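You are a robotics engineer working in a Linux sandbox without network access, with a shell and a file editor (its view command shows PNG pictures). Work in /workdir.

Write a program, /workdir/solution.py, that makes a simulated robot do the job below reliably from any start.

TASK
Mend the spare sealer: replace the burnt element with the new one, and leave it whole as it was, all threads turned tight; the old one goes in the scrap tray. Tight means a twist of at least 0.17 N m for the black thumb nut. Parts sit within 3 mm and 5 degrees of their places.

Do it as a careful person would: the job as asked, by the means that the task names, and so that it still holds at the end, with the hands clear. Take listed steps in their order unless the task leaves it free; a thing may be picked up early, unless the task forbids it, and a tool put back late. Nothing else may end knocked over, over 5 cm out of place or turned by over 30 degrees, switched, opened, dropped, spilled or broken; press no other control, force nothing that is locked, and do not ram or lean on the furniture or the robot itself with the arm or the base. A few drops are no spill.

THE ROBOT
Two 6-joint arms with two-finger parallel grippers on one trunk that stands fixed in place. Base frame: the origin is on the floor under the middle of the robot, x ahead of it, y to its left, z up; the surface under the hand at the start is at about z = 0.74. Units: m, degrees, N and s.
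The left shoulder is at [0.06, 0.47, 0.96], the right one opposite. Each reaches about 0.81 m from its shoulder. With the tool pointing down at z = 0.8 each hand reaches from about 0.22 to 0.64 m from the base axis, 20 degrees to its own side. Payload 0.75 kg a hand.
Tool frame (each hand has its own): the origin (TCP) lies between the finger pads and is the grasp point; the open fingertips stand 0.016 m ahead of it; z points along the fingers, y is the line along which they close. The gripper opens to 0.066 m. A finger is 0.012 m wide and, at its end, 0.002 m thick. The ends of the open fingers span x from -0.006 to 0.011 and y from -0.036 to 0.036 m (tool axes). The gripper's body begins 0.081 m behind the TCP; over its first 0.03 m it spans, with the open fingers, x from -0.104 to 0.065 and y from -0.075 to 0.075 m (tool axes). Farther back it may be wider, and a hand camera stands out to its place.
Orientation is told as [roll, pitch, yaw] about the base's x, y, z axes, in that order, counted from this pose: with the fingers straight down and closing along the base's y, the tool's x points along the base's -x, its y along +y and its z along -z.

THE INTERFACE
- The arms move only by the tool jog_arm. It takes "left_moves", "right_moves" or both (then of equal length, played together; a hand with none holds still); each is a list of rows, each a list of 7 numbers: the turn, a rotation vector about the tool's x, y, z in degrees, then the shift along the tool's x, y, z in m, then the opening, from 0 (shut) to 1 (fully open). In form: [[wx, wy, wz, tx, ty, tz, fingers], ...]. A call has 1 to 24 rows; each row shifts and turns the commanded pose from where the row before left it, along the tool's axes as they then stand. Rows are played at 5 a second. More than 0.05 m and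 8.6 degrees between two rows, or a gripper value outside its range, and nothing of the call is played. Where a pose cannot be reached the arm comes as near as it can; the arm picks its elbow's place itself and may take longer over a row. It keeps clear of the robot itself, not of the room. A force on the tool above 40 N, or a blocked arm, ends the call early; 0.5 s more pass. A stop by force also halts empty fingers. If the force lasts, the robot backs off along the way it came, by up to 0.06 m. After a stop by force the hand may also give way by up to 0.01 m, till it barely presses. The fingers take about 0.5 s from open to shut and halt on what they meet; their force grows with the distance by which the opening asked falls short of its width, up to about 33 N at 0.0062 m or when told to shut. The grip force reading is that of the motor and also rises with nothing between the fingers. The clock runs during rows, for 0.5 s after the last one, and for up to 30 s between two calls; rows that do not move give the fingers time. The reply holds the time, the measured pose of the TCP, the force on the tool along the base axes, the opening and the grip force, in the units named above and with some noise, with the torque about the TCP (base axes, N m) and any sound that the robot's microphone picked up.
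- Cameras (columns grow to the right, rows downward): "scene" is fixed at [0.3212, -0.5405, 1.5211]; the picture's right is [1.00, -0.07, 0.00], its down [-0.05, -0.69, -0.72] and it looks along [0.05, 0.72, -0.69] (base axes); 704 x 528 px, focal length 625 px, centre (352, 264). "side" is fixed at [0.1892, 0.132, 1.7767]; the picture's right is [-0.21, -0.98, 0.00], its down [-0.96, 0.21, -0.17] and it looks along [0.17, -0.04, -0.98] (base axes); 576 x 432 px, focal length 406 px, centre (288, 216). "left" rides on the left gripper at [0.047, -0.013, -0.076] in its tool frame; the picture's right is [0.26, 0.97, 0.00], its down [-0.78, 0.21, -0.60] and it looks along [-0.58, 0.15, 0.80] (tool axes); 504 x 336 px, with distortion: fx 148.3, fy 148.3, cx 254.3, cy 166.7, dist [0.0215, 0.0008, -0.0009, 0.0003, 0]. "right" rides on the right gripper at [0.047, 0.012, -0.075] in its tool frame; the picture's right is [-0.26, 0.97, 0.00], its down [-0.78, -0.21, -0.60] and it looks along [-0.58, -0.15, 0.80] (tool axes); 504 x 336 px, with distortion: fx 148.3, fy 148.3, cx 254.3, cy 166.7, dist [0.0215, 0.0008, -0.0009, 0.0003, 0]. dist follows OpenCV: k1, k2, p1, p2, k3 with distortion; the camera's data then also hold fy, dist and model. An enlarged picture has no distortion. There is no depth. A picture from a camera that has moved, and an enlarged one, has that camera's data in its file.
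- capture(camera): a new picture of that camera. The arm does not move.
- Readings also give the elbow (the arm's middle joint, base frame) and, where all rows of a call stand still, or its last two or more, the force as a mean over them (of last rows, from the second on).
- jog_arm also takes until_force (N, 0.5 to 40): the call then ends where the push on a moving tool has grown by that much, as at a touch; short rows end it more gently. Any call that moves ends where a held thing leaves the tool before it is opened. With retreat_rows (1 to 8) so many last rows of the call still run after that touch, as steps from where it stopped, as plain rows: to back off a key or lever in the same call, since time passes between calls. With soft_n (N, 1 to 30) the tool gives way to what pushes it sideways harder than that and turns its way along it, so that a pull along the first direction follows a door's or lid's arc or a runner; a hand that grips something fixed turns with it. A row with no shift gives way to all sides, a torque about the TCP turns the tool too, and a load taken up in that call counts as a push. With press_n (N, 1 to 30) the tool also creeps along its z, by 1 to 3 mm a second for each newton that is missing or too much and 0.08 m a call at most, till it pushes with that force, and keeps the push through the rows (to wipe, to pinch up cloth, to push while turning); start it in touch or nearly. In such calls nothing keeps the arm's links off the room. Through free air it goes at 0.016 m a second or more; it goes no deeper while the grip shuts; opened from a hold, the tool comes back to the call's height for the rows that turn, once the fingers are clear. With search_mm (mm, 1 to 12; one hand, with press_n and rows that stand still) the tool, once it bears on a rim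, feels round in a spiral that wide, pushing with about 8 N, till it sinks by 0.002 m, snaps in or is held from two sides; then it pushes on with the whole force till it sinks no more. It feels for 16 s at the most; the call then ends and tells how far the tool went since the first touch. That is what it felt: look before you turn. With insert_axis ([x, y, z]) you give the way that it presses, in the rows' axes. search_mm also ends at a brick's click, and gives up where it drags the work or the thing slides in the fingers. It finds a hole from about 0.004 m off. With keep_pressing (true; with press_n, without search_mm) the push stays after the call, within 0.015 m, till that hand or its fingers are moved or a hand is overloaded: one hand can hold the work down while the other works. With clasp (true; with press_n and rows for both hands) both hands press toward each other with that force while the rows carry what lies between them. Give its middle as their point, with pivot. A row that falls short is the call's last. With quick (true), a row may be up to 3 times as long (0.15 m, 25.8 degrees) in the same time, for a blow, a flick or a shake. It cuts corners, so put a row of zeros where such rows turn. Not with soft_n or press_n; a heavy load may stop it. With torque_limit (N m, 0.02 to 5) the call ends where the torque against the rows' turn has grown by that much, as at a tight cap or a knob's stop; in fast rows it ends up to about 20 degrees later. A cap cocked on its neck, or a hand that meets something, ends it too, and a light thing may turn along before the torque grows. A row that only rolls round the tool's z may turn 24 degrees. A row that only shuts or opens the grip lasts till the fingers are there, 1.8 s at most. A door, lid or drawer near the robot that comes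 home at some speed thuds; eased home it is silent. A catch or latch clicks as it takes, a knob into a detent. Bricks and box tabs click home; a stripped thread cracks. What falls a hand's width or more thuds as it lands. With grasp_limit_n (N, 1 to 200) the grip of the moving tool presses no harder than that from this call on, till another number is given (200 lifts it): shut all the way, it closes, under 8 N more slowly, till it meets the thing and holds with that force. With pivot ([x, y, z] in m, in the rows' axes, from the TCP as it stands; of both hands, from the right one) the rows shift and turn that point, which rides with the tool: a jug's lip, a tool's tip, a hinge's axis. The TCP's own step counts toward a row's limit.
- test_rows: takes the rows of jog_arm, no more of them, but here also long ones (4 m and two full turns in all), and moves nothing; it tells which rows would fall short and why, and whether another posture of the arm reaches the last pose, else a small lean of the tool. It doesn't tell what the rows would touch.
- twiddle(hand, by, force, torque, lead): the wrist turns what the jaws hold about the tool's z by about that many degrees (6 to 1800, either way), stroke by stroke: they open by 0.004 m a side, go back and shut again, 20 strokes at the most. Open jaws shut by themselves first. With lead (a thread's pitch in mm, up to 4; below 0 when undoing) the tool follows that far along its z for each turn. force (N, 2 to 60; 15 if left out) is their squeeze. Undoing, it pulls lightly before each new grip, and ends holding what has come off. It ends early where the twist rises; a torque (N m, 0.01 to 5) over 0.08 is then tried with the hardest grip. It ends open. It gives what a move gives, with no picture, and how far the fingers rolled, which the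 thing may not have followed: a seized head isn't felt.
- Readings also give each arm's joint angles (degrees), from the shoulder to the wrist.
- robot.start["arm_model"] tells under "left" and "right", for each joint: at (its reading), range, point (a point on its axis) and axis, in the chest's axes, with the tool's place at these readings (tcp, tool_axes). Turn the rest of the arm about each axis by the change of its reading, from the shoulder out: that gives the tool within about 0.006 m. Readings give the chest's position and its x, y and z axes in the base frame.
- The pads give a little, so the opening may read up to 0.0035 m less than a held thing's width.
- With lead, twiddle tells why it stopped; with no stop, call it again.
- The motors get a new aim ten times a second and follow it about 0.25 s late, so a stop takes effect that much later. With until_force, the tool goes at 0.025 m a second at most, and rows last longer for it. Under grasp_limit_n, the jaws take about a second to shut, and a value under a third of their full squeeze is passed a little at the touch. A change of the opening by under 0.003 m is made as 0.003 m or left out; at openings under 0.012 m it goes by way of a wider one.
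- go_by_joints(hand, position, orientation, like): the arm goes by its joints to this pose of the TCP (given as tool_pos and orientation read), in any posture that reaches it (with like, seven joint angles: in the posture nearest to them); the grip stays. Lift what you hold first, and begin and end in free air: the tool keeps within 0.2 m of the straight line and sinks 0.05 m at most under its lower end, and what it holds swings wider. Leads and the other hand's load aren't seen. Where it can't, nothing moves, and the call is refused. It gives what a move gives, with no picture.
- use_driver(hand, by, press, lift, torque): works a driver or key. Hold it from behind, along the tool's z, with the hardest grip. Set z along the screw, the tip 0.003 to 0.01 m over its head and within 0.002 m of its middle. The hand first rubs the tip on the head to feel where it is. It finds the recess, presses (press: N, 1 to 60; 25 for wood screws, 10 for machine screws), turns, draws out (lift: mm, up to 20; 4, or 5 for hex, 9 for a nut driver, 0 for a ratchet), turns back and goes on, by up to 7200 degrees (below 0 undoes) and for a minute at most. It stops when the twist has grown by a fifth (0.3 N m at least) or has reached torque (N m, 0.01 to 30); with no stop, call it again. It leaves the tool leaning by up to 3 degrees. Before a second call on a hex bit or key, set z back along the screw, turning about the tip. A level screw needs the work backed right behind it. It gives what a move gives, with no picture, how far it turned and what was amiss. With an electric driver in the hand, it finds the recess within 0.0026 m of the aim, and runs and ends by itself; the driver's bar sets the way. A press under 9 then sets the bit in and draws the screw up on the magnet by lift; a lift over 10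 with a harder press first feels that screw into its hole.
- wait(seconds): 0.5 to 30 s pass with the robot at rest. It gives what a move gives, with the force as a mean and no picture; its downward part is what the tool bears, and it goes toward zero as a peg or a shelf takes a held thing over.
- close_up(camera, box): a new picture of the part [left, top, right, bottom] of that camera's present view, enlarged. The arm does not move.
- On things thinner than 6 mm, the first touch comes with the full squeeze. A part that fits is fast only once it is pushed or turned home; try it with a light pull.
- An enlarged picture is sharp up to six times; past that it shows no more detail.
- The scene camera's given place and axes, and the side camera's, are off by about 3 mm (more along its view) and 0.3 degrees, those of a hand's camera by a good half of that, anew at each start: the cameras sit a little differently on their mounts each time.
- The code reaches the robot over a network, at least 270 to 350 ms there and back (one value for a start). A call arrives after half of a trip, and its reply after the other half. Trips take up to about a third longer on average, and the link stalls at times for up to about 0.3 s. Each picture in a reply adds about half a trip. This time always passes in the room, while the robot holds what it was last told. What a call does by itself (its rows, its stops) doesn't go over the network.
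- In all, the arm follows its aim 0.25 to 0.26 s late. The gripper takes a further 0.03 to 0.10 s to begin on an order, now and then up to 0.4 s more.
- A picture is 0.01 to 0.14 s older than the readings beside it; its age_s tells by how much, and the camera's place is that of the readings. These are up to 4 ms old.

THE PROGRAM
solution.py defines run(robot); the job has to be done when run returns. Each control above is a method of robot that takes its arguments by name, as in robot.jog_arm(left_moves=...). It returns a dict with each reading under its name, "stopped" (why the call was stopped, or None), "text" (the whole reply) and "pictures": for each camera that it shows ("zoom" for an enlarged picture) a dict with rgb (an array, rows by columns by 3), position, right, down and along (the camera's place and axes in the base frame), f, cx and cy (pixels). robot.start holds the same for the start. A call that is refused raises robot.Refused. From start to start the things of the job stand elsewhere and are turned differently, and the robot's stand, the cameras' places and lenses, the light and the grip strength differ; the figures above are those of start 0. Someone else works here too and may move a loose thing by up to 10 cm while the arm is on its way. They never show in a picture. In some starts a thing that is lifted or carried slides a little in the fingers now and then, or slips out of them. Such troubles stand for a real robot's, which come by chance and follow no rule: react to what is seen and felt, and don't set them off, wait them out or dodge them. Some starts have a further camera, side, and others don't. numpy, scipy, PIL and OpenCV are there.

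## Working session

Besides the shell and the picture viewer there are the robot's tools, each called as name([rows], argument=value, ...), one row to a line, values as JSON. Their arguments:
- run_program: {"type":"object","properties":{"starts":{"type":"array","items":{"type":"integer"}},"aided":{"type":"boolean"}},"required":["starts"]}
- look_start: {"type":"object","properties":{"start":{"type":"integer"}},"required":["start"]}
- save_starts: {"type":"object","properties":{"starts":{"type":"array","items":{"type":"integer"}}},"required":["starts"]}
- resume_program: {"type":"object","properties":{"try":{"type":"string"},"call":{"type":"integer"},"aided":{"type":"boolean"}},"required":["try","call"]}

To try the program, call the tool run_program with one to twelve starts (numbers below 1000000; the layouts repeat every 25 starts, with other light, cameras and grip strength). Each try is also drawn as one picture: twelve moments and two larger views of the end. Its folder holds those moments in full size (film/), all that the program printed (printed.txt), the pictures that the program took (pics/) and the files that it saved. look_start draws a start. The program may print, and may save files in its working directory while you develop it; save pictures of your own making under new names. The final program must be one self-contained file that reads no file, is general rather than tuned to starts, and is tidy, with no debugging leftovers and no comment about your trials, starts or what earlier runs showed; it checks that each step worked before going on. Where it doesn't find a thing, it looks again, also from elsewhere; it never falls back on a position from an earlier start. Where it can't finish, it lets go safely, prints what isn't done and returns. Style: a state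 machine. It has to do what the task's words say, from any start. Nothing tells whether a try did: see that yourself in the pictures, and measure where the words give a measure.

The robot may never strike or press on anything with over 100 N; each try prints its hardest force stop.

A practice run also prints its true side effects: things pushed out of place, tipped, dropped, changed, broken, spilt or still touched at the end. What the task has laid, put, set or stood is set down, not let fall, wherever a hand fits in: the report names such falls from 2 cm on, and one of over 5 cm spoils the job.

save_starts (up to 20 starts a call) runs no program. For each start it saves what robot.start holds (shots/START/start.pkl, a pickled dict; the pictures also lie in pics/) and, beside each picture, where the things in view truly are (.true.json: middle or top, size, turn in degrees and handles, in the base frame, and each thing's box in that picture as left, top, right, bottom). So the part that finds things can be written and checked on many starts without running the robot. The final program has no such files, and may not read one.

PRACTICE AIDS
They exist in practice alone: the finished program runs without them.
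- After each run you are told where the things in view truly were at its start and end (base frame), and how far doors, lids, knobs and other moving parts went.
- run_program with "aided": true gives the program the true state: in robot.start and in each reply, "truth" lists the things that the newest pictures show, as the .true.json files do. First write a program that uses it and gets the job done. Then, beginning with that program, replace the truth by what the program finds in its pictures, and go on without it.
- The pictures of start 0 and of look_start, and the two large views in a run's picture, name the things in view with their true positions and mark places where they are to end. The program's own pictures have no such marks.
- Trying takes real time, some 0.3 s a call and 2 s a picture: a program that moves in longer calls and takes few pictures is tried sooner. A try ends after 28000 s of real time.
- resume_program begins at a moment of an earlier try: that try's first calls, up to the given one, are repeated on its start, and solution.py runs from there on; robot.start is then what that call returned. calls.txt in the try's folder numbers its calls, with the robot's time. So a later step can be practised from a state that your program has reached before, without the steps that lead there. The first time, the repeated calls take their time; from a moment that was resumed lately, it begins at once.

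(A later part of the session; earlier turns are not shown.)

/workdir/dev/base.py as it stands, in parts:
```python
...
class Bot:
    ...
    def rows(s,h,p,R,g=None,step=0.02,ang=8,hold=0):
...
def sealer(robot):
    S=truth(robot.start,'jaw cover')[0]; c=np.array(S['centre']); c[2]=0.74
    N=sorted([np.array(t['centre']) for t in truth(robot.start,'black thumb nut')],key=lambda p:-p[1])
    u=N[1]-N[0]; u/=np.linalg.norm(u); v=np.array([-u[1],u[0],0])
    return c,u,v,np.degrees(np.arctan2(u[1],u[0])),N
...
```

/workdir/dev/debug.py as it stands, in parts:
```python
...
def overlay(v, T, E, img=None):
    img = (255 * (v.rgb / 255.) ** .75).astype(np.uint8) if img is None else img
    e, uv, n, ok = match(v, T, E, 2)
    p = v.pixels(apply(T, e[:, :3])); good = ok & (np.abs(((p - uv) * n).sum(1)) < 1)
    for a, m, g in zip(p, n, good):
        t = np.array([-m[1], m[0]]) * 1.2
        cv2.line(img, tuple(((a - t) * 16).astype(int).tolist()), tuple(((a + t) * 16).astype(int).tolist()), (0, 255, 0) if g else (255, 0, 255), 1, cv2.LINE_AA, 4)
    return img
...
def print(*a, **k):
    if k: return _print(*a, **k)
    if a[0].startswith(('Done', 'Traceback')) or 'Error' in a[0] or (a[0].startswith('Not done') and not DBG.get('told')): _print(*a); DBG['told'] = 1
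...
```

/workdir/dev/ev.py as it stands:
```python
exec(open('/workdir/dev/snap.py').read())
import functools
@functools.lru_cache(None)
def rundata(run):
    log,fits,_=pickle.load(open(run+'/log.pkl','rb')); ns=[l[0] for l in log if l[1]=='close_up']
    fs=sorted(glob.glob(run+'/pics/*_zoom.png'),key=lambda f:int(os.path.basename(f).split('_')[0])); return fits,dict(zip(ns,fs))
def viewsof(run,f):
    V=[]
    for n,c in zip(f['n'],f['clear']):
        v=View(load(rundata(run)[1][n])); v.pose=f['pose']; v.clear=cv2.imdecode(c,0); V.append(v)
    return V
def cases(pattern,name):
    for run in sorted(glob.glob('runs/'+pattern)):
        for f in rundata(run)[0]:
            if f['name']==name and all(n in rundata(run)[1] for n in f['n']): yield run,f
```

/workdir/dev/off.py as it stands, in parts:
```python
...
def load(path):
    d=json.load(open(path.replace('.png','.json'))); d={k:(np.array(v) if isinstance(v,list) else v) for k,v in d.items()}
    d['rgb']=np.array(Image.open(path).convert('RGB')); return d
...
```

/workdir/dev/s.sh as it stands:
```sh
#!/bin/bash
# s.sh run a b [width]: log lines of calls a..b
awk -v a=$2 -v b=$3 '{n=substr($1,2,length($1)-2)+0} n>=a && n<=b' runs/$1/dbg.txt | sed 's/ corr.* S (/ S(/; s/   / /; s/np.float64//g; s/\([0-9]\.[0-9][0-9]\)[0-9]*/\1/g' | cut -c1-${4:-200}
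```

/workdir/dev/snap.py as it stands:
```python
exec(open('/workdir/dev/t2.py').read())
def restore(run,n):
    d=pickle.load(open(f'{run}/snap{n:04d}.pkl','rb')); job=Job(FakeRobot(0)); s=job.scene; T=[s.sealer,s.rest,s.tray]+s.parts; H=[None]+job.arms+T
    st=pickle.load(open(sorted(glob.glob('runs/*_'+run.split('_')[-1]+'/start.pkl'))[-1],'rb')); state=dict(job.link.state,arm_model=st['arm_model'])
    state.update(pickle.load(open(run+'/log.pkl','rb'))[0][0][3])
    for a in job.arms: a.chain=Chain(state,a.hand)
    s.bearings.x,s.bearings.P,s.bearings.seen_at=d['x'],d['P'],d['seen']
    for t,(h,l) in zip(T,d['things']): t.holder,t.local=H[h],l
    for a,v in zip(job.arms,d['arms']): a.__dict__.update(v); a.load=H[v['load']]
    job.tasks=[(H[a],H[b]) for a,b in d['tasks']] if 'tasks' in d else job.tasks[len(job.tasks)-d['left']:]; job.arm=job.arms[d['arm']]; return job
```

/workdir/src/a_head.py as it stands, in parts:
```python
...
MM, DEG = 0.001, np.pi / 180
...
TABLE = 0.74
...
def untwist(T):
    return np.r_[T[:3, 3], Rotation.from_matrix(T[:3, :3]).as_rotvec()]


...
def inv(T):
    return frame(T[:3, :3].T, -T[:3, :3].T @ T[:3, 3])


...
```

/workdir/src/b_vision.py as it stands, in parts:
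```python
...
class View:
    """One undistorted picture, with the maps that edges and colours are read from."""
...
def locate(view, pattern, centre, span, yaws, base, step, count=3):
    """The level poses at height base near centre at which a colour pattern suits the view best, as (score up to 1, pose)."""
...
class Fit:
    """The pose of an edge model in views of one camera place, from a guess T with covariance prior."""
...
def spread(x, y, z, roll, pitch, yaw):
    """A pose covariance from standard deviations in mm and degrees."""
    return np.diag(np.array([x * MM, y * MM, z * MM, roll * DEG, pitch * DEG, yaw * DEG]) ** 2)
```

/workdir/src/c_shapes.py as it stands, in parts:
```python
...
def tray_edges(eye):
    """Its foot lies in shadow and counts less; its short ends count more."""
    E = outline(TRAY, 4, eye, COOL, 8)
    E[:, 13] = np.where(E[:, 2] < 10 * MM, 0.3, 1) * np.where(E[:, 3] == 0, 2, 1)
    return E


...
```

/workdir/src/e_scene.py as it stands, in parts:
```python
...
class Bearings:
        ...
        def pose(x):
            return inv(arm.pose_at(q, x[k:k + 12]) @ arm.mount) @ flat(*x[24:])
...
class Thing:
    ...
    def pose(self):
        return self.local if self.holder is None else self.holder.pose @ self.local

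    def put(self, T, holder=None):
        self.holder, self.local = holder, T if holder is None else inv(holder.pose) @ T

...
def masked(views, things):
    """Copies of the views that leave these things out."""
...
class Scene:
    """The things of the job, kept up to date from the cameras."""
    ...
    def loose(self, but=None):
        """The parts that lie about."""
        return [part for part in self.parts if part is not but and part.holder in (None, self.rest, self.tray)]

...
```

```bash
cd /workdir && cat dev/ov.py | head -30; python dev/ov.py 1 3 026_start13 scrap:401 scrap:404 scrap:409 scrap:410 scrap:411 scrap:413 2>&1 | tail -3; ls runs/026_start13/fit04[01]*
```

```text
"""ov.py scale cols run name:n[:panels] ... [run ...] -> /tmp/a.png  (the overlay whose first picture is at or just before call n)"""
import cv2,numpy as np,sys,glob,os
k,cols=float(sys.argv[1]),int(sys.argv[2]); I=[]
for a in sys.argv[3:]:
    if ':' not in a: run='runs/'+a; continue
    name,n,*part=a.split(':'); f=[f for f in sorted(glob.glob(f'{run}/fit*_{name}.jpg')) if int(os.path.basename(f)[3:7])<=int(n)][-1]
    im=cv2.imread(f); T=[im[:,i:i+504] for i in range(0,im.shape[1],504)]
    I+=[cv2.resize(t,None,fx=k,fy=k,interpolation=cv2.INTER_CUBIC) for t in ([T[int(c)] for c in part[0]] if part else T)]
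I+=[0*I[0]]*(-len(I)%cols)
cv2.imwrite('/tmp/a.png',np.vstack([np.hstack(I[i:i+cols]) for i in range(0,len(I),cols)]))
runs/026_start13/fit0402_scrap.jpg
runs/026_start13/fit0402_sealer.jpg
runs/026_start13/fit0405_scrap.jpg
runs/026_start13/fit0405_sealer.jpg
runs/026_start13/fit0409_scrap.jpg
runs/026_start13/fit0409_sealer.jpg
runs/026_start13/fit0411_scrap.jpg
runs/026_start13/fit0411_sealer.jpg
runs/026_start13/fit0414_scrap.jpg
runs/026_start13/fit0414_sealer.jpg
runs/026_start13/fit0418_scrap.jpg
runs/026_start13/fit0418_sealer.jpg
```

```bash
cd /workdir && python dev/ov.py 1.2 2 026_start13 scrap:402 scrap:405 scrap:409 scrap:411
```

```text
(no output)
```

View /tmp/a.png

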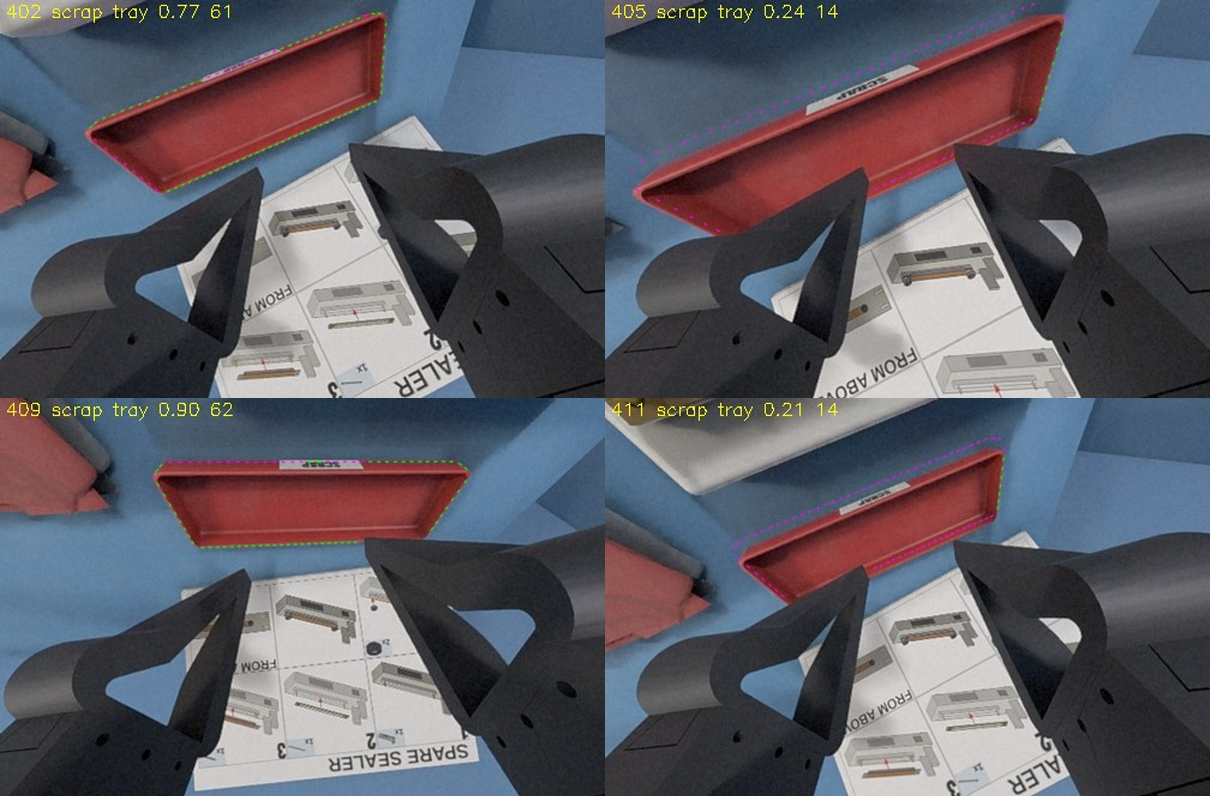

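```bash
cd /workdir && cat > /tmp/t.py <<'E'
import os
exec(open('/workdir/dev/ev.py').read())
run='runs/026_start13'
job=restore(run,400); s=job.scene
ims=[]
exec(open('/workdir/dev/debug.py').read().split("def overlay")[1].split("_fit = ")[0].join(["def overlay",""]))
for r,f in cases('026_start13','scrap tray'):
    if f['n'][0] in (402,405,411,414,420,423):
        V=viewsof(r,f)
        for name,prior in (('now',Scene.STANDING/4),('wide',spread(3,3,2,1,1,1.5)),('wider',spread(4,4,3,2,1,2))):
            F=Fit(V,inv(V[0].pose)@s.tray.pose,tray_edges,prior,reach=5)
            d=untwist(inv(s.tray.pose)@V[0].pose@F.T)
            print(f['n'],name,round(F.share,2),round(F.hits),round(F.seen),d[:3]/MM,d[3:]/DEG)
            if f['n'][0] in (405,411) and name!='wider': ims.append(overlay(V[0],F.T,tray_edges(inv(F.T)[:3,3])))
cv2.imwrite('/tmp/a.png',cv2.resize(np.vstack([np.hstack(ims[:2]),np.hstack(ims[2:])])[...,::-1],None,fx=1.3,fy=1.3))
E
python /tmp/t.py
```

```text
[402] now 0.7 56 80 [-1.3 -0.5  0.2] [ 0.  -0.   0.1]
[402] wide 0.97 77 80 [-2.4 -1.5  1.9] [ 0.4 -0.1  0.3]
[402] wider 0.97 77 80 [-2.4 -1.5  1.9] [ 0.6 -0.2  0.2]
[405] now 0.48 27 55 [ 0.8 -0.3  0. ] [ 0.  -0.  -0.2]
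[405] wide 0.95 53 56 [-1.6 -1.8  1.9] [ 0.1 -0.   0.2]
[405] wider 0.95 53 56 [-1.7 -1.8  2. ] [ 0.2 -0.1  0.2]
[411] now 0.61 39 64 [-0.5 -0.3  0.1] [ 0.   0.  -0.2]
[411] wide 0.96 61 63 [-1.9 -1.5  2.2] [ 0.1 -0.1 -0. ]
[411] wider 0.96 61 63 [-2.1 -1.5  2.3] [ 0.2 -0.3 -0.1]
[414] now 0.46 25 53 [1.1 0.4 0.1] [ 0.  -0.  -0.4]
[414] wide 0.94 50 53 [-1.2 -1.6  2.4] [-0.   0.2  0.2]
[414] wider 0.94 50 53 [-1.5 -1.6  2.4] [0.1 0.1 0.1]
[420] now 0.66 48 73 [-0.5 -0.6  0.1] [ 0.  -0.  -0.2]
[420] wide 0.97 71 73 [-1.3 -1.7  1.9] [0.3 0.4 0.3]
[420] wider 0.97 71 73 [-1.4 -1.7  2. ] [0.4 0.3 0.3]
[423] now 0.45 25 55 [ 0.4 -0.   0. ] [ 0.  -0.  -0.2]
[423] wide 0.93 52 55 [-1.2 -1.6  2. ] [-0.2  0.2  0.2]
[423] wider 0.93 51 55 [-1.3 -1.6  2. ] [-0.3  0.1  0.2]
```

View /tmp/a.png

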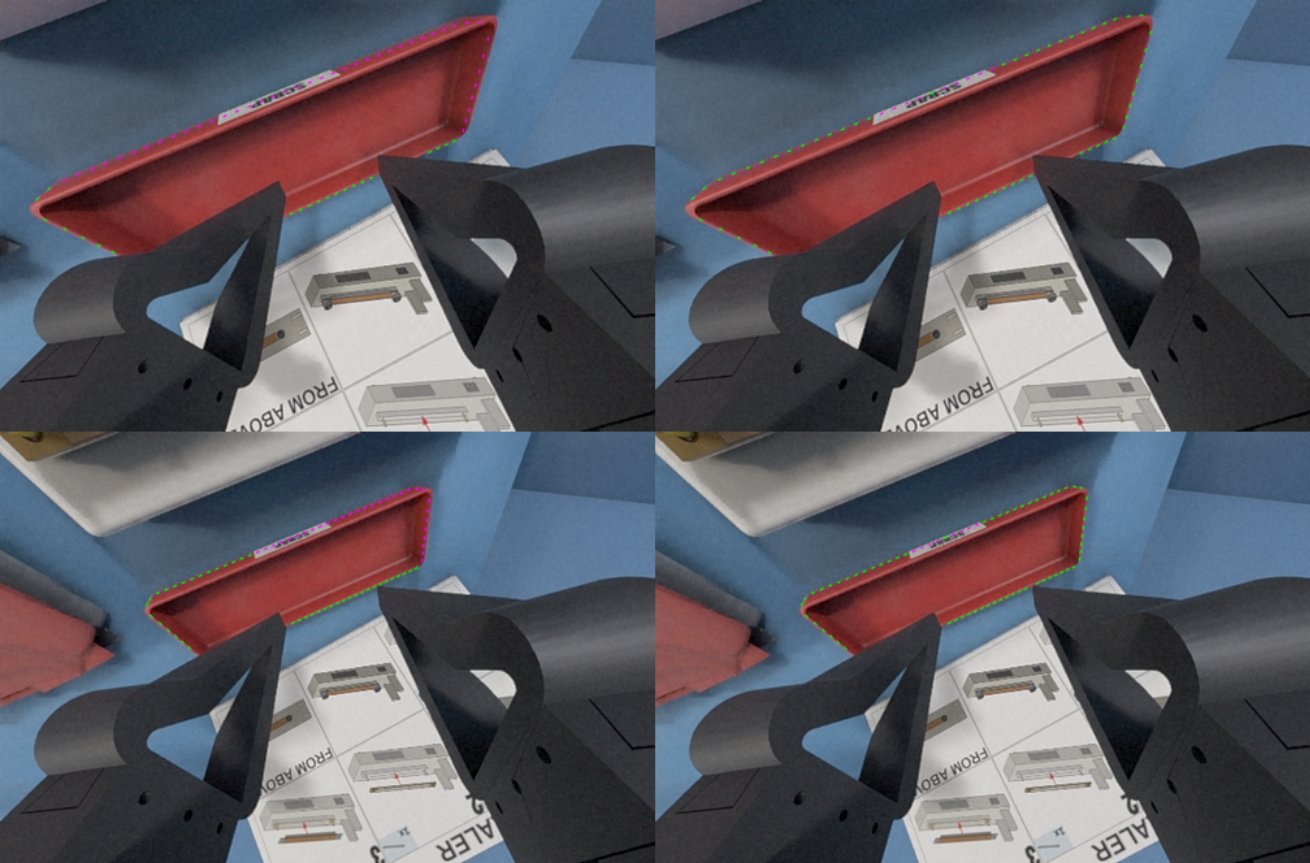

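```bash
cd /workdir && cat > /tmp/t.py <<'E'
import os
exec(open('/workdir/dev/ev.py').read())
for name,model in (('scrap tray',tray_edges),('strip rest',rest_edges)):
  for st in range(12,24):
    run=f'runs/026_start{st}'; snaps=sorted(int(x[-8:-4]) for x in glob.glob(run+'/snap*.pkl')); R=[]
    for r,f in cases(f'026_start{st}',name):
        n=max([k for k in snaps if k<=f['n'][0]],default=None)
        if n is None or f['n'][0]<60: continue
        d=pickle.load(open(f'{run}/snap{n:04d}.pkl','rb')); T=d['things'][2 if 'tray' in name else 1][1]
        V=viewsof(r,f)[:1]; row=[]
        for prior in (Scene.STANDING/4,spread(6,6,3,0.8,0.5,3)/4):
            F=Fit(V,inv(V[0].pose)@T,model,prior,reach=5); dd=untwist(inv(T)@V[0].pose@F.T); row+=[F.share]
        R.append(row+[dd[2]/MM,np.hypot(*dd[:2])/MM])
    R=np.array(R); print(name,st,len(R),'share old med %.2f min %.2f new med %.2f min %.2f'%(np.median(R[:,0]),R[:,0].min(),np.median(R[:,1]),R[:,1].min()),'z',np.percentile(R[:,2],[0,50,100]),'xy',np.percentile(R[:,3],[50,100]))
E
python /tmp/t.py; for s in 19 20 23; do echo == $s; grep -v -E "sight|see " runs/026_start$s/dbg.txt | grep -A14 -m1 "STATE draw_up" | cut -c1-150; done
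```

```text
scrap tray 12 9 share old med 0.96 min 0.83 new med 0.96 min 0.83 z [-1.5 -0.3  1.5] xy [3.8 5.2]
scrap tray 13 15 share old med 0.76 min 0.35 new med 0.93 min 0.74 z [-2.4  1.7  2.4] xy [0.9 3.6]
scrap tray 14 8 share old med 0.97 min 0.00 new med 0.97 min 0.00 z [-0.3  0.   0.5] xy [1.2 3.1]
scrap tray 15 6 share old med 0.90 min 0.82 new med 0.90 min 0.85 z [-0.4  0.4  0.7] xy [2.1 2.6]
scrap tray 16 13 share old med 0.82 min 0.58 new med 0.89 min 0.75 z [-2.1 -0.4  2.5] xy [2.2 3.4]
scrap tray 17 6 share old med 0.83 min 0.00 new med 0.83 min 0.00 z [-0.8 -0.1 -0. ] xy [1.  2.3]
scrap tray 18 8 share old med 0.90 min 0.79 new med 0.91 min 0.79 z [-0.9 -0.5  0.1] xy [2.4 5. ]
scrap tray 19 4 share old med 0.81 min 0.79 new med 0.90 min 0.79 z [0.8 0.9 1.6] xy [1.2 3.5]
scrap tray 20 3 share old med 0.93 min 0.76 new med 0.94 min 0.93 z [-1.2 -0.   1.6] xy [2.4 5.8]
scrap tray 21 11 share old med 0.70 min 0.03 new med 0.92 min 0.03 z [-0.5  0.7  1.1] xy [2.2 4.7]
scrap tray 22 11 share old med 0.65 min 0.15 new med 0.88 min 0.15 z [-0.6  0.1  1.4] xy [2.9 4.5]
scrap tray 23 12 share old med 0.94 min 0.32 new med 0.95 min 0.32 z [-1.3  0.4  1.5] xy [2.1 4.7]
strip rest 12 7 share old med 0.89 min 0.85 new med 0.89 min 0.84 z [-0.3 -0.1  0.5] xy [1.5 3. ]
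strip rest 13 8 share old med 0.94 min 0.91 new med 0.93 min 0.88 z [-1.1 -0.5 -0. ] xy [1.4 7.5]
strip rest 14 8 share old med 0.89 min 0.72 new med 0.92 min 0.73 z [-1.4  0.   2.7] xy [1.5 3.2]
strip rest 15 7 share old med 0.91 min 0.84 new med 0.95 min 0.86 z [-0.7 -0.2  0.1] xy [1.9 3.1]
strip rest 16 8 share old med 0.94 min 0.85 new med 0.94 min 0.85 z [-1.3 -0.2  0.1] xy [1.4 6.8]
strip rest 17 7 share old med 0.93 min 0.44 new med 0.90 min 0.44 z [-0.8  0.2  0.6] xy [1.5 3.3]
strip rest 18 7 share old med 0.66 min 0.65 new med 0.78 min 0.62 z [-0.4  0.1  0.4] xy [1.6 2.6]
strip rest 19 7 share old med 0.95 min 0.00 new med 0.97 min 0.00 z [-1.1 -0.4  1.1] xy [1.5 2.9]
strip rest 20 8 share old med 0.87 min 0.80 new med 0.89 min 0.72 z [-1.  -0.1  0.7] xy [1.7 3.3]
strip rest 21 10 share old med 0.90 min 0.77 new med 0.90 min 0.74 z [-2.4 -0.2  0.9] xy [1.6 3.5]
strip rest 22 8 share old med 0.88 min 0.71 new med 0.86 min 0.73 z [-1.9 -0.7  0.1] xy [2.1 4.7]
strip rest 23 11 share old med 0.95 min 0.74 new med 0.95 min 0.81 z [-2.  -0.4  0.6] xy [2.9 4.3]
== 19
[420] STATE draw_up [('burnt element', 'scrap tray')] t=782
[420] STATE draw_up [('burnt element', 'scrap tray')] t=782
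[420] STATE draw_up [('burnt element', 'scrap tray')] t=782
[420] STATE take [('burnt element', 'scrap tray')] t=782
[440] STATE set_down [('burnt element', 'scrap tray')] t=807
[444]   track scrap tray True 0.05 1 moved (0.0 0.0 0.0) onS (-4.6 134.3)
[449]   track scrap tray True 0.00 0 moved (0.0 0.0 0.0) onS (-4.6 134.3)
[455] STATE take [('new element', 'sealer')] t=828
[476] STATE fit [('new element', 'sealer')] t=861
[492] hover (np.float64(1.1838417473503846), np.float64(23.20791490429798))
[496] hover (np.float64(0.642355934642685), np.float64(22.733578057484383))
[500] fit 1.31194377535705 0.6741485248278334
[505] fitted (np.float64(1.0774792267883528), np.float64(0.06512824433624331))
[505] STATE take [('cover', 'sealer')] t=890
[519]   !! stopped in row 6 (left hand): the held thing left the tool; the commanded pose is now the measured one ['stopped in row 6 (left hand): the 
== 20
[408] STATE draw_up [('burnt element', 'scrap tray')] t=743
[408] STATE draw_up [('burnt element', 'scrap tray')] t=743
[408] STATE draw_up [('burnt element', 'scrap tray')] t=743
[408] STATE take [('burnt element', 'scrap tray')] t=743
[425] STATE set_down [('burnt element', 'scrap tray')] t=762
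[429]   track scrap tray True 0.26 9 moved (0.0 0.0 0.0) onS (21.3 132.2)
[434]   track scrap tray True 0.76 26 moved (0.2 -1.8 0.6) onS (21.6 130.3)
[441] STATE take [('new element', 'sealer')] t=783
[457] STATE fit [('new element', 'sealer')] t=805
[466]   track strip rest True 0.87 40 moved (1.3 2.5 0.2) onS (-52.2 -108.8)
[473] hover (np.float64(0.7951124219960171), np.float64(22.94914931507755))
[477] fit 1.0936705624808105 2.606258808190445
[481] fit 0.9471179833015322 0.22819085762215696
[486] fitted (np.float64(0.7480319115047258), np.float64(0.05329647341588417))
[486] STATE take [('cover', 'sealer')] t=835
== 23
[392] STATE draw_up [('burnt element', 'scrap tray')] t=693
[394]   track scrap tray True 0.93 74 moved (-0.9 -1.2 0.1) onS (5.4 119.7)
[397]   track scrap tray True 0.02 1 moved (0.0 0.0 0.0) onS (5.4 119.8)
[401] STATE search [('burnt element', 'scrap tray')] t=714
[403] STATE take [('burnt element', 'scrap tray')] t=716
[422] STATE set_down [('burnt element', 'scrap tray')] t=738
[426]   track scrap tray False 0.00 0 moved (0.0 0.0 0.0) onS (6.5 81.7)
[426] TROUBLE the scrap tray is not where it was
[426] STATE back_off [('burnt element', 'scrap tray')] t=742
[426] STATE search [('burnt element', 'scrap tray')] t=742
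[428] STATE set_down [('burnt element', 'scrap tray')] t=747
[432]   track scrap tray True 0.97 34 moved (0.9 -0.4 0.2) onS (8.3 81.0)
[437]   track scrap tray True 0.62 16 moved (0.0 0.0 0.0) onS (8.4 80.0)
[444]   track strip rest True 0.91 21 moved (3.3 2.1 0.0) onS (-33.8 -132.1)
[444]   track scrap tray True 1.00 39 moved (3.0 -3.2 -0.2) onS (11.5 76.6)
```

```bash
cd /workdir && dev/s.sh 026_start23 401 432 150; python dev/ov.py 1.2 2 026_start23 scrap:403 scrap:426 scrap:428 scrap:432
```

```text
[401] STATE search [('burnt element', 'scrap tray')] t=714
[403] sight right False 0.48 21 S(469.0 -85.8 -98.9)
[403] see scrap tray  True 0.93 65 n0/1 moved (-3.3 0.8 1.1 -0.0 0.1 -2.4) sd (0.3 0.2 0.3) onS (8.3 81.1 1.1)
[403] STATE take [('burnt element', 'scrap tray')] t=716
[407] sight right True 0.90 182 S(469.0 -85.4 -98.9)
[407] see burnt element  True 0.95 242 n0/1 moved (-0.0 0.2 -0.7 0.5 0.6 0.2) sd (0.1 0.1 0.2) onS (-0.0 0.2 59.3)
[412] sight right True 0.91 170 S(469.1 -85.6 -98.9)
[412] see burnt element  True 0.87 201 n0/1 moved (-0.2 0.0 -0.5 0.6 0.1 0.0) sd (0.1 0.1 0.4) onS (-0.2 0.2 58.7)
[422] see burnt element held True 0.88 186 n0/1 moved (-0.6 0.5 0.3 0.5 -0.0 0.0) sd (0.0 0.1 0.3) onS (0.2 0.5 90.4)
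[422] STATE set_down [('burnt element', 'scrap tray')] t=738
[426] see burnt element held True 0.91 184 n0/1 moved (0.1 -0.2 1.1 -0.0 -0.5 -0.1) sd (0.0 0.1 0.3) onS (16.1 83.0 137.2)
[426] sight right True 0.61 71 S(469.3 -85.4 -98.8)
[426] track scrap tray False 0.00 0 moved (0.0 0.0 0.0) onS (6.5 81.7)
[426] TROUBLE the scrap tray is not where it was
[426] STATE back_off [('burnt element', 'scrap tray')] t=742
[426] STATE search [('burnt element', 'scrap tray')] t=742
[428] sight right True 0.67 47 S(469.2 -85.4 -98.8)
[428] see scrap tray  True 0.88 56 n0/1 moved (-3.8 2.6 0.7 -0.0 0.0 -0.0) sd (0.3 0.3 0.3) onS (7.3 81.2 0.7)
[428] STATE set_down [('burnt element', 'scrap tray')] t=747
[432] see burnt element held True 0.91 188 n0/1 moved (-0.1 -0.0 0.2 0.2 -0.3 0.0) sd (0.0 0.1 0.3) onS (18.4 56.8 129.4)
[432] sight right True 0.67 72 S(469.1 -85.3 -98.8)
[432] track scrap tray True 0.97 34 moved (0.9 -0.4 0.2) onS (8.3 81.0)
```

View /tmp/a.png

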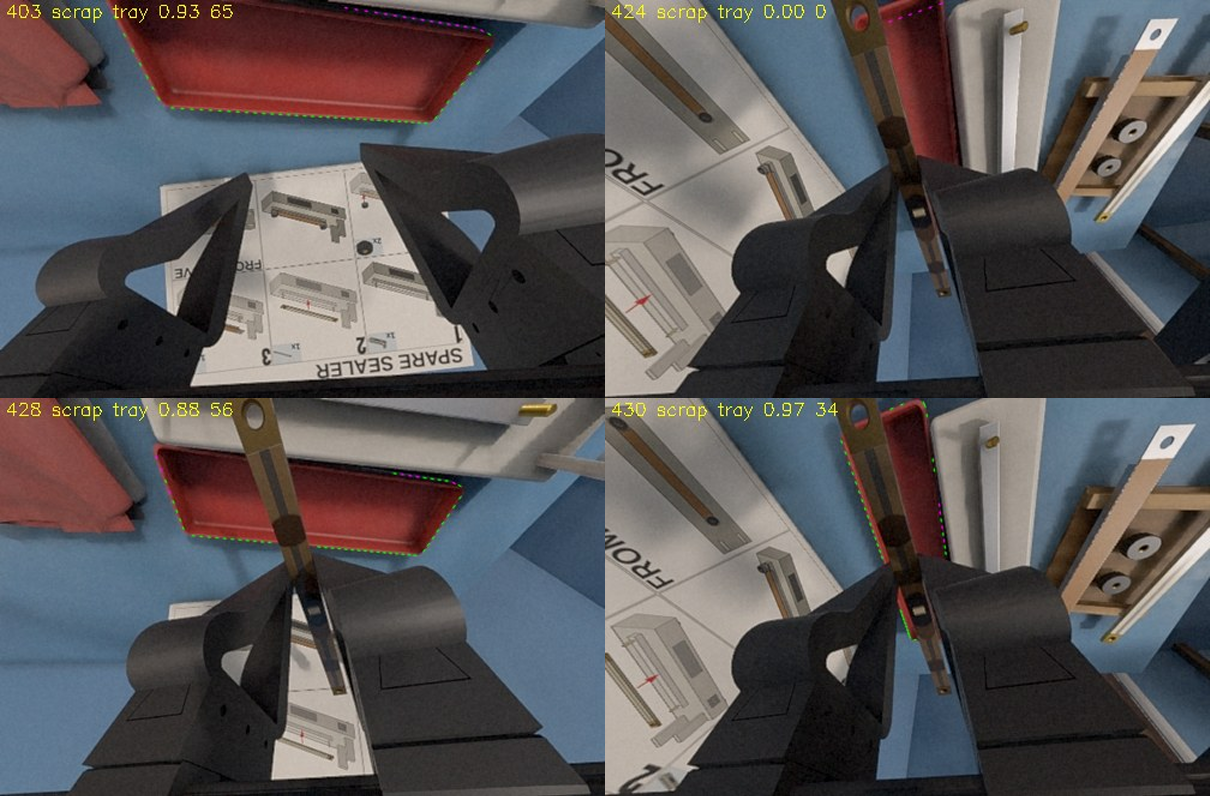

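```bash
cd /workdir && cat > /tmp/t.py <<'E'
import pickle,glob,re,numpy as np
for st in range(12,24):
    run=f'runs/026_start{st}'; log=pickle.load(open(run+'/log.pkl','rb'))[0]
    S=[(int(m[1]),m[2]) for m in re.finditer(r'\[(\d+)\] STATE (\w+)',open(run+'/dbg.txt').read())]
    for (a,n),(b,_) in zip(S,S[1:]):
        if n!='undo': continue
        out=[]; prev=None
        for k,c,arg,r in log:
            if a<k<=b and c=='jog_arm':
                hand=[x for x in arg if x.endswith('moves')][0][:-6]; rows=np.array(arg[hand+'_moves']); z=r[hand+'_tool_pos'][2]*1000
                if (rows[:,6]==0).all() and np.abs(rows[:,:6]).sum()>0.002 and prev:
                    rot=np.abs(rows[:,:3]).sum()
                    out.append(('S' if rot>40 else 'f')+'%.1f'%(z-prev))
                prev=z
        print(st,' '.join(out[-9:]))
E
python /tmp/t.py
```

```text
12 f0.3 f-0.1 S0.5 f0.2 f0.4 S3.8 f0.9 f5.9 f8.4
12 S14.5 f0.1 S14.2 f0.4 S14.1 f0.0 S20.3 f15.0 f0.4
13 f-0.1 f0.0 S0.4 f0.0 f0.0 S0.2 f5.5 f5.9 f6.3
13 S4.3 f0.2 S4.2 f0.0 S4.4 f0.0 S7.1 f8.5 f3.8
14 S14.9 f-0.2 S14.9 f0.0 S14.8 f0.5 S19.4 f4.3 f8.1
14 S-0.7 f-0.1 S-0.9 f0.0 S-0.9 f0.3 S5.0 f7.0 f4.5
15 f0.0 f0.0 S0.5 f-0.1 f0.0 S4.8 f1.3 f4.2 f7.1
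15 S-12.7 f0.0 S-13.0 f0.0 S-12.9 f-0.4 S-8.2 f5.5 f8.1
16 f0.1 f-0.1 S0.6 f0.0 f0.1 S2.9 f2.1 f4.4 f7.5
16 S4.7 f-0.1 S4.9 f-0.1 S4.6 f0.0 S10.5 f7.9 f5.8
17 S-15.8 f0.0 S-16.0 f0.0 S-15.7 f0.4 S-12.0 f3.6 f8.5
17 S-0.6 f-0.1 S-0.7 f0.0 S-0.6 f-0.2 S5.8 f6.5 f5.3
18 S1.5 f-0.1 S1.4 f0.0 S1.6 f0.0 S8.1 f8.8 f4.4
18 S-2.0 f0.1 S-2.0 f0.0 S2.8 f2.5 f0.1 S4.2 f2.2
19 S2.3 f0.2 S2.1 f0.1 S2.2 f0.0 S5.9 f4.9 f7.6
19 S-1.1 f0.0 S-0.7 f0.3 S-1.0 f-0.1 S3.1 f5.4 f8.0
20 f0.0 f0.0 S0.6 f0.0 f0.2 S4.3 f0.9 f5.2 f6.6
20 S-0.7 f0.5 S-0.5 f0.1 S-0.7 f-0.2 S5.3 f7.7 f5.7
21 f0.1 f0.0 S0.3 f0.0 f0.1 S2.4 f2.2 f5.2 f6.5
21 S1.8 f0.0 S1.9 f0.1 S1.8 f0.1 S7.0 f5.3 f5.9
22 f0.4 f-0.3 S0.2 f0.2 f0.0 S4.5 f1.1 f6.8 f5.2
22 S-2.5 f0.0 S-2.8 f0.1 S-2.9 f-0.2 S-0.2 f7.5 f6.7
23 f0.0 S0.5 f0.2 f0.0 S0.5 f4.9 f3.1 f6.5 f3.5
23 S-0.7 f0.1 S-0.7 f-0.1 S-0.7 f0.1 S3.6 f4.9 f10.1
```

```bash
cd /workdir && cat > /tmp/t.py <<'E'
import pickle,glob,re,numpy as np
A=[]
for run in sorted(glob.glob('runs/02[3-6]_start*')):
    if not glob.glob(run+'/log.pkl'): continue
    log=pickle.load(open(run+'/log.pkl','rb'))[0]
    S=[(int(m[1]),m[2]) for m in re.finditer(r'\[(\d+)\] STATE (\w+)',open(run+'/dbg.txt').read())]
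    for (a,n),(b,_) in zip(S,S[1:]):
        if n!='take': continue
        prev=None; shut=False
        for k,c,arg,r in log:
            if a<k<=b and c=='jog_arm':
                hand=[x for x in arg if x.endswith('moves')][0][:-6]; rows=np.array(arg[hand+'_moves']); z=r[hand+'_tool_pos'][2]*1000
                if shut: A.append((round(z-prev,1),run[5:],k)); break
                shut=(rows[:,6]==0).all() and len(rows)==2
                prev=z
print(len(A),sorted(A)[:10],np.percentile([a[0] for a in A],[10,50,90]))
E
python /tmp/t.py; for x in "15 397" "16 439" "19 520" "23 504"; do set -- $x; echo "== $1"; dev/s.sh 026_start$1 $(($2-8)) $(($2+45)) 140 | grep -v -E "sight|track" | head -14; done
```

```text
144 [(7.4, '026_start19', 573), (7.6, '023_start25', 713), (7.6, '026_start19', 436), (7.6, '026_start20', 498), (7.8, '023_start26', 524), (7.8, '023_start54', 517), (7.8, '023_start54', 556), (7.8, '025_start26', 451), (8.0, '023_start55', 354), (8.0, '026_start20', 534)] [ 8.3  9.3 10.4]
== 15
[391] see burnt element  True 0.84 192 n0/15 moved (0.2 0.2 -0.5 0.6 0.3 0.1) sd (0.1 0.1 0.4) onS (0.4 0.3 58.7)
[396] !! stopped in row 5 (right hand): the held thing left the tool; the commanded pose is now the measured one ['stopped in row 5 (right h
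[397] TROUBLE the right hand was stopped in row 5 (right hand): the held thing left the tool; the commanded pose is now the measured one
[397] STATE back_off [('burnt element', 'scrap tray')] t=773
[399] STATE search [('burnt element', 'scrap tray')] t=776
[401] see burnt element  True 0.92 132 n0/1 moved (2.2 1.1 -2.4 0.3 1.9 0.7) sd (0.8 0.2 0.6) onS (2.2 1.1 57.6)
[404] see burnt element  True 0.95 248 n0/1 moved (-1.1 -0.9 1.6 0.3 -1.4 -0.4) sd (0.2 0.1 0.2) onS (1.1 0.0 59.2)
[404] STATE take [('burnt element', 'scrap tray')] t=779
[408] see burnt element  True 0.92 226 n0/1 moved (-0.3 0.0 -0.2 0.1 0.0 -0.0) sd (0.0 0.1 0.2) onS (0.8 0.1 59.0)
[413] see burnt element  True 0.88 202 n0/1 moved (0.5 0.0 0.0 0.5 0.1 -0.0) sd (0.1 0.1 0.4) onS (1.3 0.1 59.0)
[421] see burnt element held True 0.90 194 n0/1 moved (-0.2 0.2 0.2 0.4 0.0 -0.2) sd (0.1 0.1 0.3) onS (1.4 -0.0 90.1)
[421] STATE set_down [('burnt element', 'scrap tray')] t=802
[425] see burnt element held True 0.87 184 n0/1 moved (-0.2 -0.3 1.3 0.0 -0.9 -0.2) sd (0.0 0.1 0.3) onS (16.9 54.3 128.1)
[430] see burnt element held True 0.86 184 n0/18 moved (0.1 0.0 -0.7 -0.4 0.3 0.0) sd (0.1 0.1 0.3) onS (7.3 83.3 39.8)
== 16
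[431] see burnt element  True 0.84 193 n0/15 moved (0.3 -0.0 -0.2 0.8 0.3 0.1) sd (0.1 0.1 0.4) onS (-0.1 0.6 58.7)
[438] !! stopped in row 7 (right hand): the held thing left the tool; the commanded pose is now the measured one ['stopped in row 7 (right h
[439] TROUBLE the right hand was stopped in row 7 (right hand): the held thing left the tool; the commanded pose is now the measured one
[439] STATE back_off [('burnt element', 'scrap tray')] t=827
[441] STATE search [('burnt element', 'scrap tray')] t=830
[443] see burnt element  True 0.94 138 n0/1 moved (2.2 0.8 -1.3 0.5 2.3 0.8) sd (0.8 0.2 0.5) onS (2.2 0.8 58.7)
[446] see burnt element  True 0.92 238 n0/1 moved (-1.1 -0.7 0.6 -0.1 -1.8 -0.5) sd (0.2 0.1 0.2) onS (1.1 0.1 59.3)
[446] STATE take [('burnt element', 'scrap tray')] t=834
[450] see burnt element  True 0.90 221 n0/1 moved (-0.3 0.1 -0.4 0.1 0.1 -0.0) sd (0.0 0.1 0.3) onS (0.7 0.2 59.0)
[455] see burnt element  True 0.86 198 n0/15 moved (-0.1 -0.1 -0.4 0.7 0.2 -0.1) sd (0.1 0.1 0.4) onS (0.6 0.2 58.6)
[463] see burnt element held True 0.89 190 n0/1 moved (-0.3 0.4 0.6 0.7 -0.2 -0.1) sd (0.1 0.1 0.3) onS (-0.1 -0.1 93.2)
[463] STATE set_down [('burnt element', 'scrap tray')] t=857
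[467] see burnt element held True 0.88 184 n0/1 moved (0.0 -0.0 0.9 0.1 -0.7 -0.2) sd (0.1 0.1 0.3) onS (9.2 56.5 127.7)
[472] see burnt element held True 0.81 174 n12/18 moved (0.0 0.2 0.1 -0.8 1.0 0.2) sd (0.1 0.1 0.3) onS (0.9 84.0 36.7)
== 19
[513] see cover  True 0.93 166 n0/1 moved (0.4 0.0 -0.4 -0.2 0.2 -0.4) sd (0.2 0.1 0.4) onS (62.7 -86.2 15.6)
[519] !! stopped in row 6 (left hand): the held thing left the tool; the commanded pose is now the measured one ['stopped in row 6 (left han
[520] TROUBLE the left hand was stopped in row 6 (left hand): the held thing left the tool; the commanded pose is now the measured one
[520] STATE back_off [('cover', 'sealer')] t=911
[522] STATE search [('cover', 'sealer')] t=916
[524] see cover  True 0.96 149 n0/1 moved (-0.2 4.8 -0.7 1.4 0.1 1.5) sd (0.6 0.3 0.3) onS (61.3 -83.9 15.3)
[527] see cover  True 0.89 245 n0/1 moved (-0.1 0.4 -0.2 -0.3 -0.1 0.3) sd (0.2 0.1 0.1) onS (61.4 -84.4 15.1)
[527] STATE take [('cover', 'sealer')] t=920
[531] see cover  True 0.90 227 n0/1 moved (1.0 0.1 -0.1 -0.2 -0.3 0.3) sd (0.2 0.2 0.5) onS (61.4 -84.4 15.9)
[535] see cover  True 0.92 168 n0/1 moved (0.5 -0.1 -0.5 -0.2 0.2 -0.5) sd (0.2 0.1 0.4) onS (61.2 -84.1 15.5)
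[542] see cover held True 0.99 163 n0/1 moved (-0.3 -0.5 -0.0 -0.2 0.1 0.0) sd (0.8 0.1 0.4) onS (59.9 -84.2 90.6)
[542] STATE fit [('cover', 'sealer')] t=946
[545] see cover held True 0.88 145 n0/1 moved (-0.3 -0.2 0.5 0.3 -0.2 -0.1) sd (0.8 0.1 0.4) onS (7.6 -28.0 129.0)
[549] see cover held True 0.95 156 n0/1 moved (0.1 0.2 -0.5 0.0 0.1 0.1) sd (0.8 0.1 0.4) onS (-1.1 0.7 76.9)
== 23
[498] see cover  True 0.94 246 n0/1 moved (-0.3 0.1 -1.1 0.3 0.2 0.0) sd (0.0 0.1 0.2) onS (-29.7 -96.9 14.9)
[503] !! stopped in row 12 (right hand): the held thing left the tool; the commanded pose is now the measured one ['stopped in row 12 (right
[504] TROUBLE the right hand was stopped in row 12 (right hand): the held thing left the tool; the commanded pose is now the measured one
[504] STATE back_off [('cover', 'sealer')] t=837
[506] STATE search [('cover', 'sealer')] t=841
[508] see cover  True 0.74 90 n5/8 moved (-18.3 -5.4 -1.5 1.4 -3.7 0.7) sd (0.5 0.6 1.4) onS (-40.5 -90.4 0.5)
[511] see cover  False 0.63 155 n9/15 moved (18.0 -0.3 0.6 -0.3 -1.0 -0.5) sd (0.1 0.2 0.4) onS (-23.3 -95.5 2.3)
[513] see cover  True 0.86 163 n2/15 moved (-1.4 -7.6 6.2 -0.4 -2.2 0.9) sd (0.2 0.5 1.6) onS (-24.9 -97.2 8.2)
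[513] STATE take [('cover', 'sealer')] t=844
[517] see cover  True 0.93 254 n0/1 moved (-1.4 -2.0 -1.3 0.1 0.5 1.0) sd (0.1 0.2 0.4) onS (-26.7 -99.2 14.7)
[522] see cover  True 0.94 245 n0/1 moved (-0.5 0.3 -1.2 0.4 0.2 0.2) sd (0.0 0.1 0.2) onS (-27.1 -99.2 14.8)
[531] see cover held True 0.95 238 n0/1 moved (0.3 0.4 0.4 0.4 -0.0 0.2) sd (0.0 0.1 0.2) onS (-27.1 -99.5 91.5)
[531] STATE fit [('cover', 'sealer')] t=869
[535] see cover held True 0.93 232 n0/1 moved (-0.1 -0.3 -0.1 -0.0 0.0 -0.1) sd (0.0 0.1 0.2) onS (12.0 -28.9 127.3)
```

```bash
cd /workdir && cat > /tmp/t.py <<'E'
import os,time
exec(open('/workdir/dev/ev.py').read())
run='runs/026_start18'
print(sorted(glob.glob(run+'/snap03*')))
job=restore(run,352) if os.path.exists(run+'/snap0352.pkl') else restore(run,int(sorted(glob.glob(run+'/snap03*'))[-1][-8:-4])); s=job.scene
P=rundata(run)[1]; V=[View(load(P[n])) for n in (362,363)]
nut=s.nuts[1]; nut.put(nut.pose); near=nut.pose
views=masked(V,s.loose(nut)+[s.nuts[0]])
for v in views:
  for z in (2,16,32,50):
    print(z,[(round(sc,2),(T[:2,3]/MM).round().tolist()) for sc,T in locate(v,nut.pattern,near[:2,3],0.3,np.zeros(1),TABLE+z*MM,3*MM,6)])
print(near[:3,3]/MM, s.sealer.pose[:3,3]/MM)
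E
python /tmp/t.py; grep -i nut runs/026_start18/*.txt | grep -v dbg.txt | head; dev/s.sh 026_start18 350 415 150 | grep -v -E "sight|track"
```

```text
['runs/026_start18/snap0350.pkl', 'runs/026_start18/snap0352.pkl']
2 [(0.54, [339.0, 476.0]), (0.41, [312.0, 476.0]), (0.41, [339.0, 491.0]), (0.41, [279.0, 473.0]), (0.38, [264.0, 473.0]), (0.37, [294.0, 479.0])]
16 [(0.55, [336.0, 461.0]), (0.41, [312.0, 458.0]), (0.4, [336.0, 476.0]), (0.4, [279.0, 455.0]), (0.37, [264.0, 458.0]), (0.37, [294.0, 464.0])]
32 [(0.55, [333.0, 443.0]), (0.41, [309.0, 443.0]), (0.4, [276.0, 437.0]), (0.39, [333.0, 458.0]), (0.37, [291.0, 446.0]), (0.37, [225.0, 434.0])]
50 [(0.55, [330.0, 422.0]), (0.41, [306.0, 422.0]), (0.4, [276.0, 416.0]), (0.39, [330.0, 437.0]), (0.37, [372.0, 38.0]), (0.37, [291.0, 425.0])]
2 [(0.58, [264.0, 47.0]), (0.38, [252.0, 26.0]), (0.35, [333.0, -4.0]), (0.34, [345.0, 194.0]), (0.33, [348.0, 47.0]), (0.33, [270.0, -13.0])]
16 [(0.58, [267.0, 50.0]), (0.37, [255.0, 26.0]), (0.36, [348.0, 194.0]), (0.35, [336.0, -4.0]), (0.34, [270.0, -13.0]), (0.31, [348.0, 50.0])]
32 [(0.6, [273.0, 50.0]), (0.36, [261.0, 29.0]), (0.35, [339.0, -1.0]), (0.35, [276.0, -10.0]), (0.34, [351.0, 194.0]), (0.32, [351.0, 50.0])]
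50 [(0.59, [276.0, 50.0]), (0.36, [267.0, 32.0]), (0.36, [354.0, 191.0]), (0.35, [342.0, 2.0]), (0.32, [282.0, -7.0]), (0.32, [354.0, 50.0])]
[515.9 218.1 811.7] [511.9 117.4 740. ]
runs/026_start18/printed.txt:Not done: rear nut to the strip rest
[350] see rear nut  False 0.29 12 n4/9 moved (8.0 4.4 2.5 -0.0 0.0 -0.0) sd (0.4 0.2 1.7) onS (-92.8 4.2 74.3)
[350] TROUBLE the rear nut is not where it was
[350] STATE back_off [('rear nut', 'strip rest')] t=680
[352] STATE search [('rear nut', 'strip rest')] t=684
[355] see rear nut  False 0.46 11 n0/6 moved (2.6 -6.2 -2.9 0.0 0.0 -0.0) sd (0.7 3.0 7.9) onS (-97.4 -6.2 68.4)
[357] see rear nut  False 0.30 14 n3/9 moved (1.9 -6.0 -1.4 0.0 -0.0 -0.0) sd (0.3 1.0 2.7) onS (-98.2 -5.9 69.9)
[359] see rear nut  False 0.25 1 n5/9 moved (3.7 -4.2 0.2 -0.0 -0.0 -0.0) sd (2.0 4.5 2.9) onS (-28.5 100.3 2.2)
[360] see rear nut  False 0.00 0 n0/9 moved (0.0 -0.0 0.0 0.0 -0.0 -0.0) sd (5.0 5.0 3.0) onS (-37.4 86.2 32.0)
[366] see rear nut  False 0.23 6 n8/9 moved (96.9 -277.0 -22.7 0.0 0.0 -0.1) sd (2.7 1.4 5.6) onS (-3.1 -277.0 48.6)
[367] see rear nut  False 0.00 0 n0/9 moved (-0.0 -0.0 0.0 0.0 0.0 -0.0) sd (5.0 5.0 3.0) onS (-100.0 0.1 71.3)
[369] see rear nut  False 0.19 9 n4/9 moved (4.0 5.1 0.3 -0.0 -0.0 0.0) sd (0.9 0.9 2.8) onS (14.8 -275.7 50.3)
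[371] see rear nut  False 0.15 7 n4/9 moved (3.5 6.5 0.5 -0.0 -0.0 -0.0) sd (0.9 0.9 2.8) onS (-4.3 -266.0 16.5)
[373] see rear nut  False 0.31 8 n7/9 moved (152.9 -163.0 -21.8 -0.0 0.1 -0.1) sd (0.8 6.2 7.7) onS (52.9 -163.0 49.5)
[374] see rear nut  False 0.00 0 n0/9 moved (-0.0 -0.0 0.0 0.0 0.0 0.0) sd (5.0 5.0 3.0) onS (-99.9 0.2 71.3)
[376] see rear nut  False 0.15 7 n1/9 moved (-0.6 6.2 0.3 -0.0 -0.0 -0.0) sd (0.8 0.6 2.4) onS (9.9 -271.1 50.3)
[378] see rear nut  False 0.18 8 n1/9 moved (0.5 7.7 0.3 -0.0 0.0 -0.0) sd (0.9 0.8 2.9) onS (4.9 -266.7 32.3)
[380] see rear nut  False 0.31 8 n7/9 moved (152.8 -158.5 -23.0 -0.0 0.1 -0.2) sd (0.8 5.9 7.9) onS (52.8 -158.5 48.3)
[381] see rear nut  False 0.00 0 n0/9 moved (-0.0 0.0 0.0 -0.0 0.0 -0.0) sd (5.0 5.0 3.0) onS (-99.9 0.2 71.3)
[383] see rear nut  False 0.11 6 n1/9 moved (0.5 6.4 0.3 -0.0 -0.0 0.0) sd (1.1 0.7 2.8) onS (2.0 -264.7 32.3)
[385] see rear nut  False 0.17 8 n8/9 moved (-6.7 -5.4 0.3 0.0 -0.0 -0.0) sd (0.9 0.4 2.5) onS (0.9 -279.1 50.3)
[387] see rear nut  False 0.12 3 n0/3 moved (-0.5 2.7 3.9 -0.0 -0.0 -0.0) sd (4.9 7.6 5.1) onS (-100.5 2.7 75.2)
[389] see rear nut  False 0.20 10 n8/9 moved (-7.2 -8.1 -2.0 0.0 -0.0 0.0) sd (1.8 2.7 2.2) onS (-107.2 -8.2 69.3)
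[391] see rear nut  False 0.07 1 n2/9 moved (2.0 -6.3 -0.5 0.0 0.0 0.0) sd (2.5 3.9 2.3) onS (-118.4 108.0 49.5)
[393] see rear nut  False 0.50 0 n3/9 moved (5.6 -0.2 -0.0 0.0 0.0 -0.0) sd (2.0 4.7 3.0) onS (-112.3 129.2 50.0)
[395] see rear nut  False 0.46 11 n0/9 moved (5.9 -3.3 -6.1 -0.0 -0.0 -0.0) sd (3.5 2.8 8.1) onS (-94.1 -3.3 65.2)
[397] see rear nut  False 0.32 16 n5/9 moved (5.8 -7.2 -1.3 -0.0 -0.0 -0.0) sd (1.1 1.0 2.7) onS (-94.2 -7.0 70.0)
[399] see rear nut  False 0.22 2 n5/9 moved (5.6 -6.1 -0.4 0.0 0.0 0.0) sd (1.9 2.4 2.7) onS (-118.1 95.6 31.6)
[401] see rear nut  False 0.50 0 n4/9 moved (4.1 4.4 -0.0 0.0 -0.0 -0.0) sd (2.9 4.1 3.0) onS (-129.0 117.6 16.0)
[403] see rear nut  False 0.00 0 n0/7 moved (0.0 0.0 -0.0 -0.0 -0.0 -0.0) sd (10.0 10.0 10.0) onS (-100.0 0.0 71.3)
[404] see rear nut  False 0.00 0 n0/9 moved (0.0 0.0 -0.0 -0.0 -0.0 -0.0) sd (5.0 5.0 3.0) onS (-100.0 0.0 71.3)
[406] see rear nut  False 0.14 0 n3/9 moved (2.3 -1.8 -0.1 0.0 -0.0 -0.0) sd (2.9 4.2 3.0) onS (-233.7 186.7 49.9)
[408] see rear nut  False 0.15 2 n8/9 moved (-6.4 -3.2 0.4 -0.0 -0.0 -0.0) sd (1.2 2.5 2.5) onS (-41.3 184.1 32.4)
[410] see rear nut  False 0.58 14 n0/9 moved (0.3 -6.7 -8.6 0.0 -0.0 0.0) sd (0.8 5.5 7.6) onS (-99.7 -6.7 62.7)
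[412] see rear nut  False 0.26 12 n0/9 moved (-1.9 -6.7 -1.6 0.0 0.0 0.0) sd (0.3 2.1 2.6) onS (-101.8 -6.4 69.7)
[414] see rear nut  False 0.12 2 n6/9 moved (-9.5 1.4 -0.2 -0.0 -0.0 0.0) sd (2.4 1.9 2.8) onS (-22.5 13.0 1.8)
[415] see rear nut  False 0.00 0 n0/9 moved (-0.0 0.0 0.0 -0.0 0.0 -0.0) sd (5.0 5.0 3.0) onS (-220.6 21.2 32.0)
[415] TROUBLE the rear nut is not to be found
[415] STATE back_off [('rear nut', 'strip rest')] t=741
```

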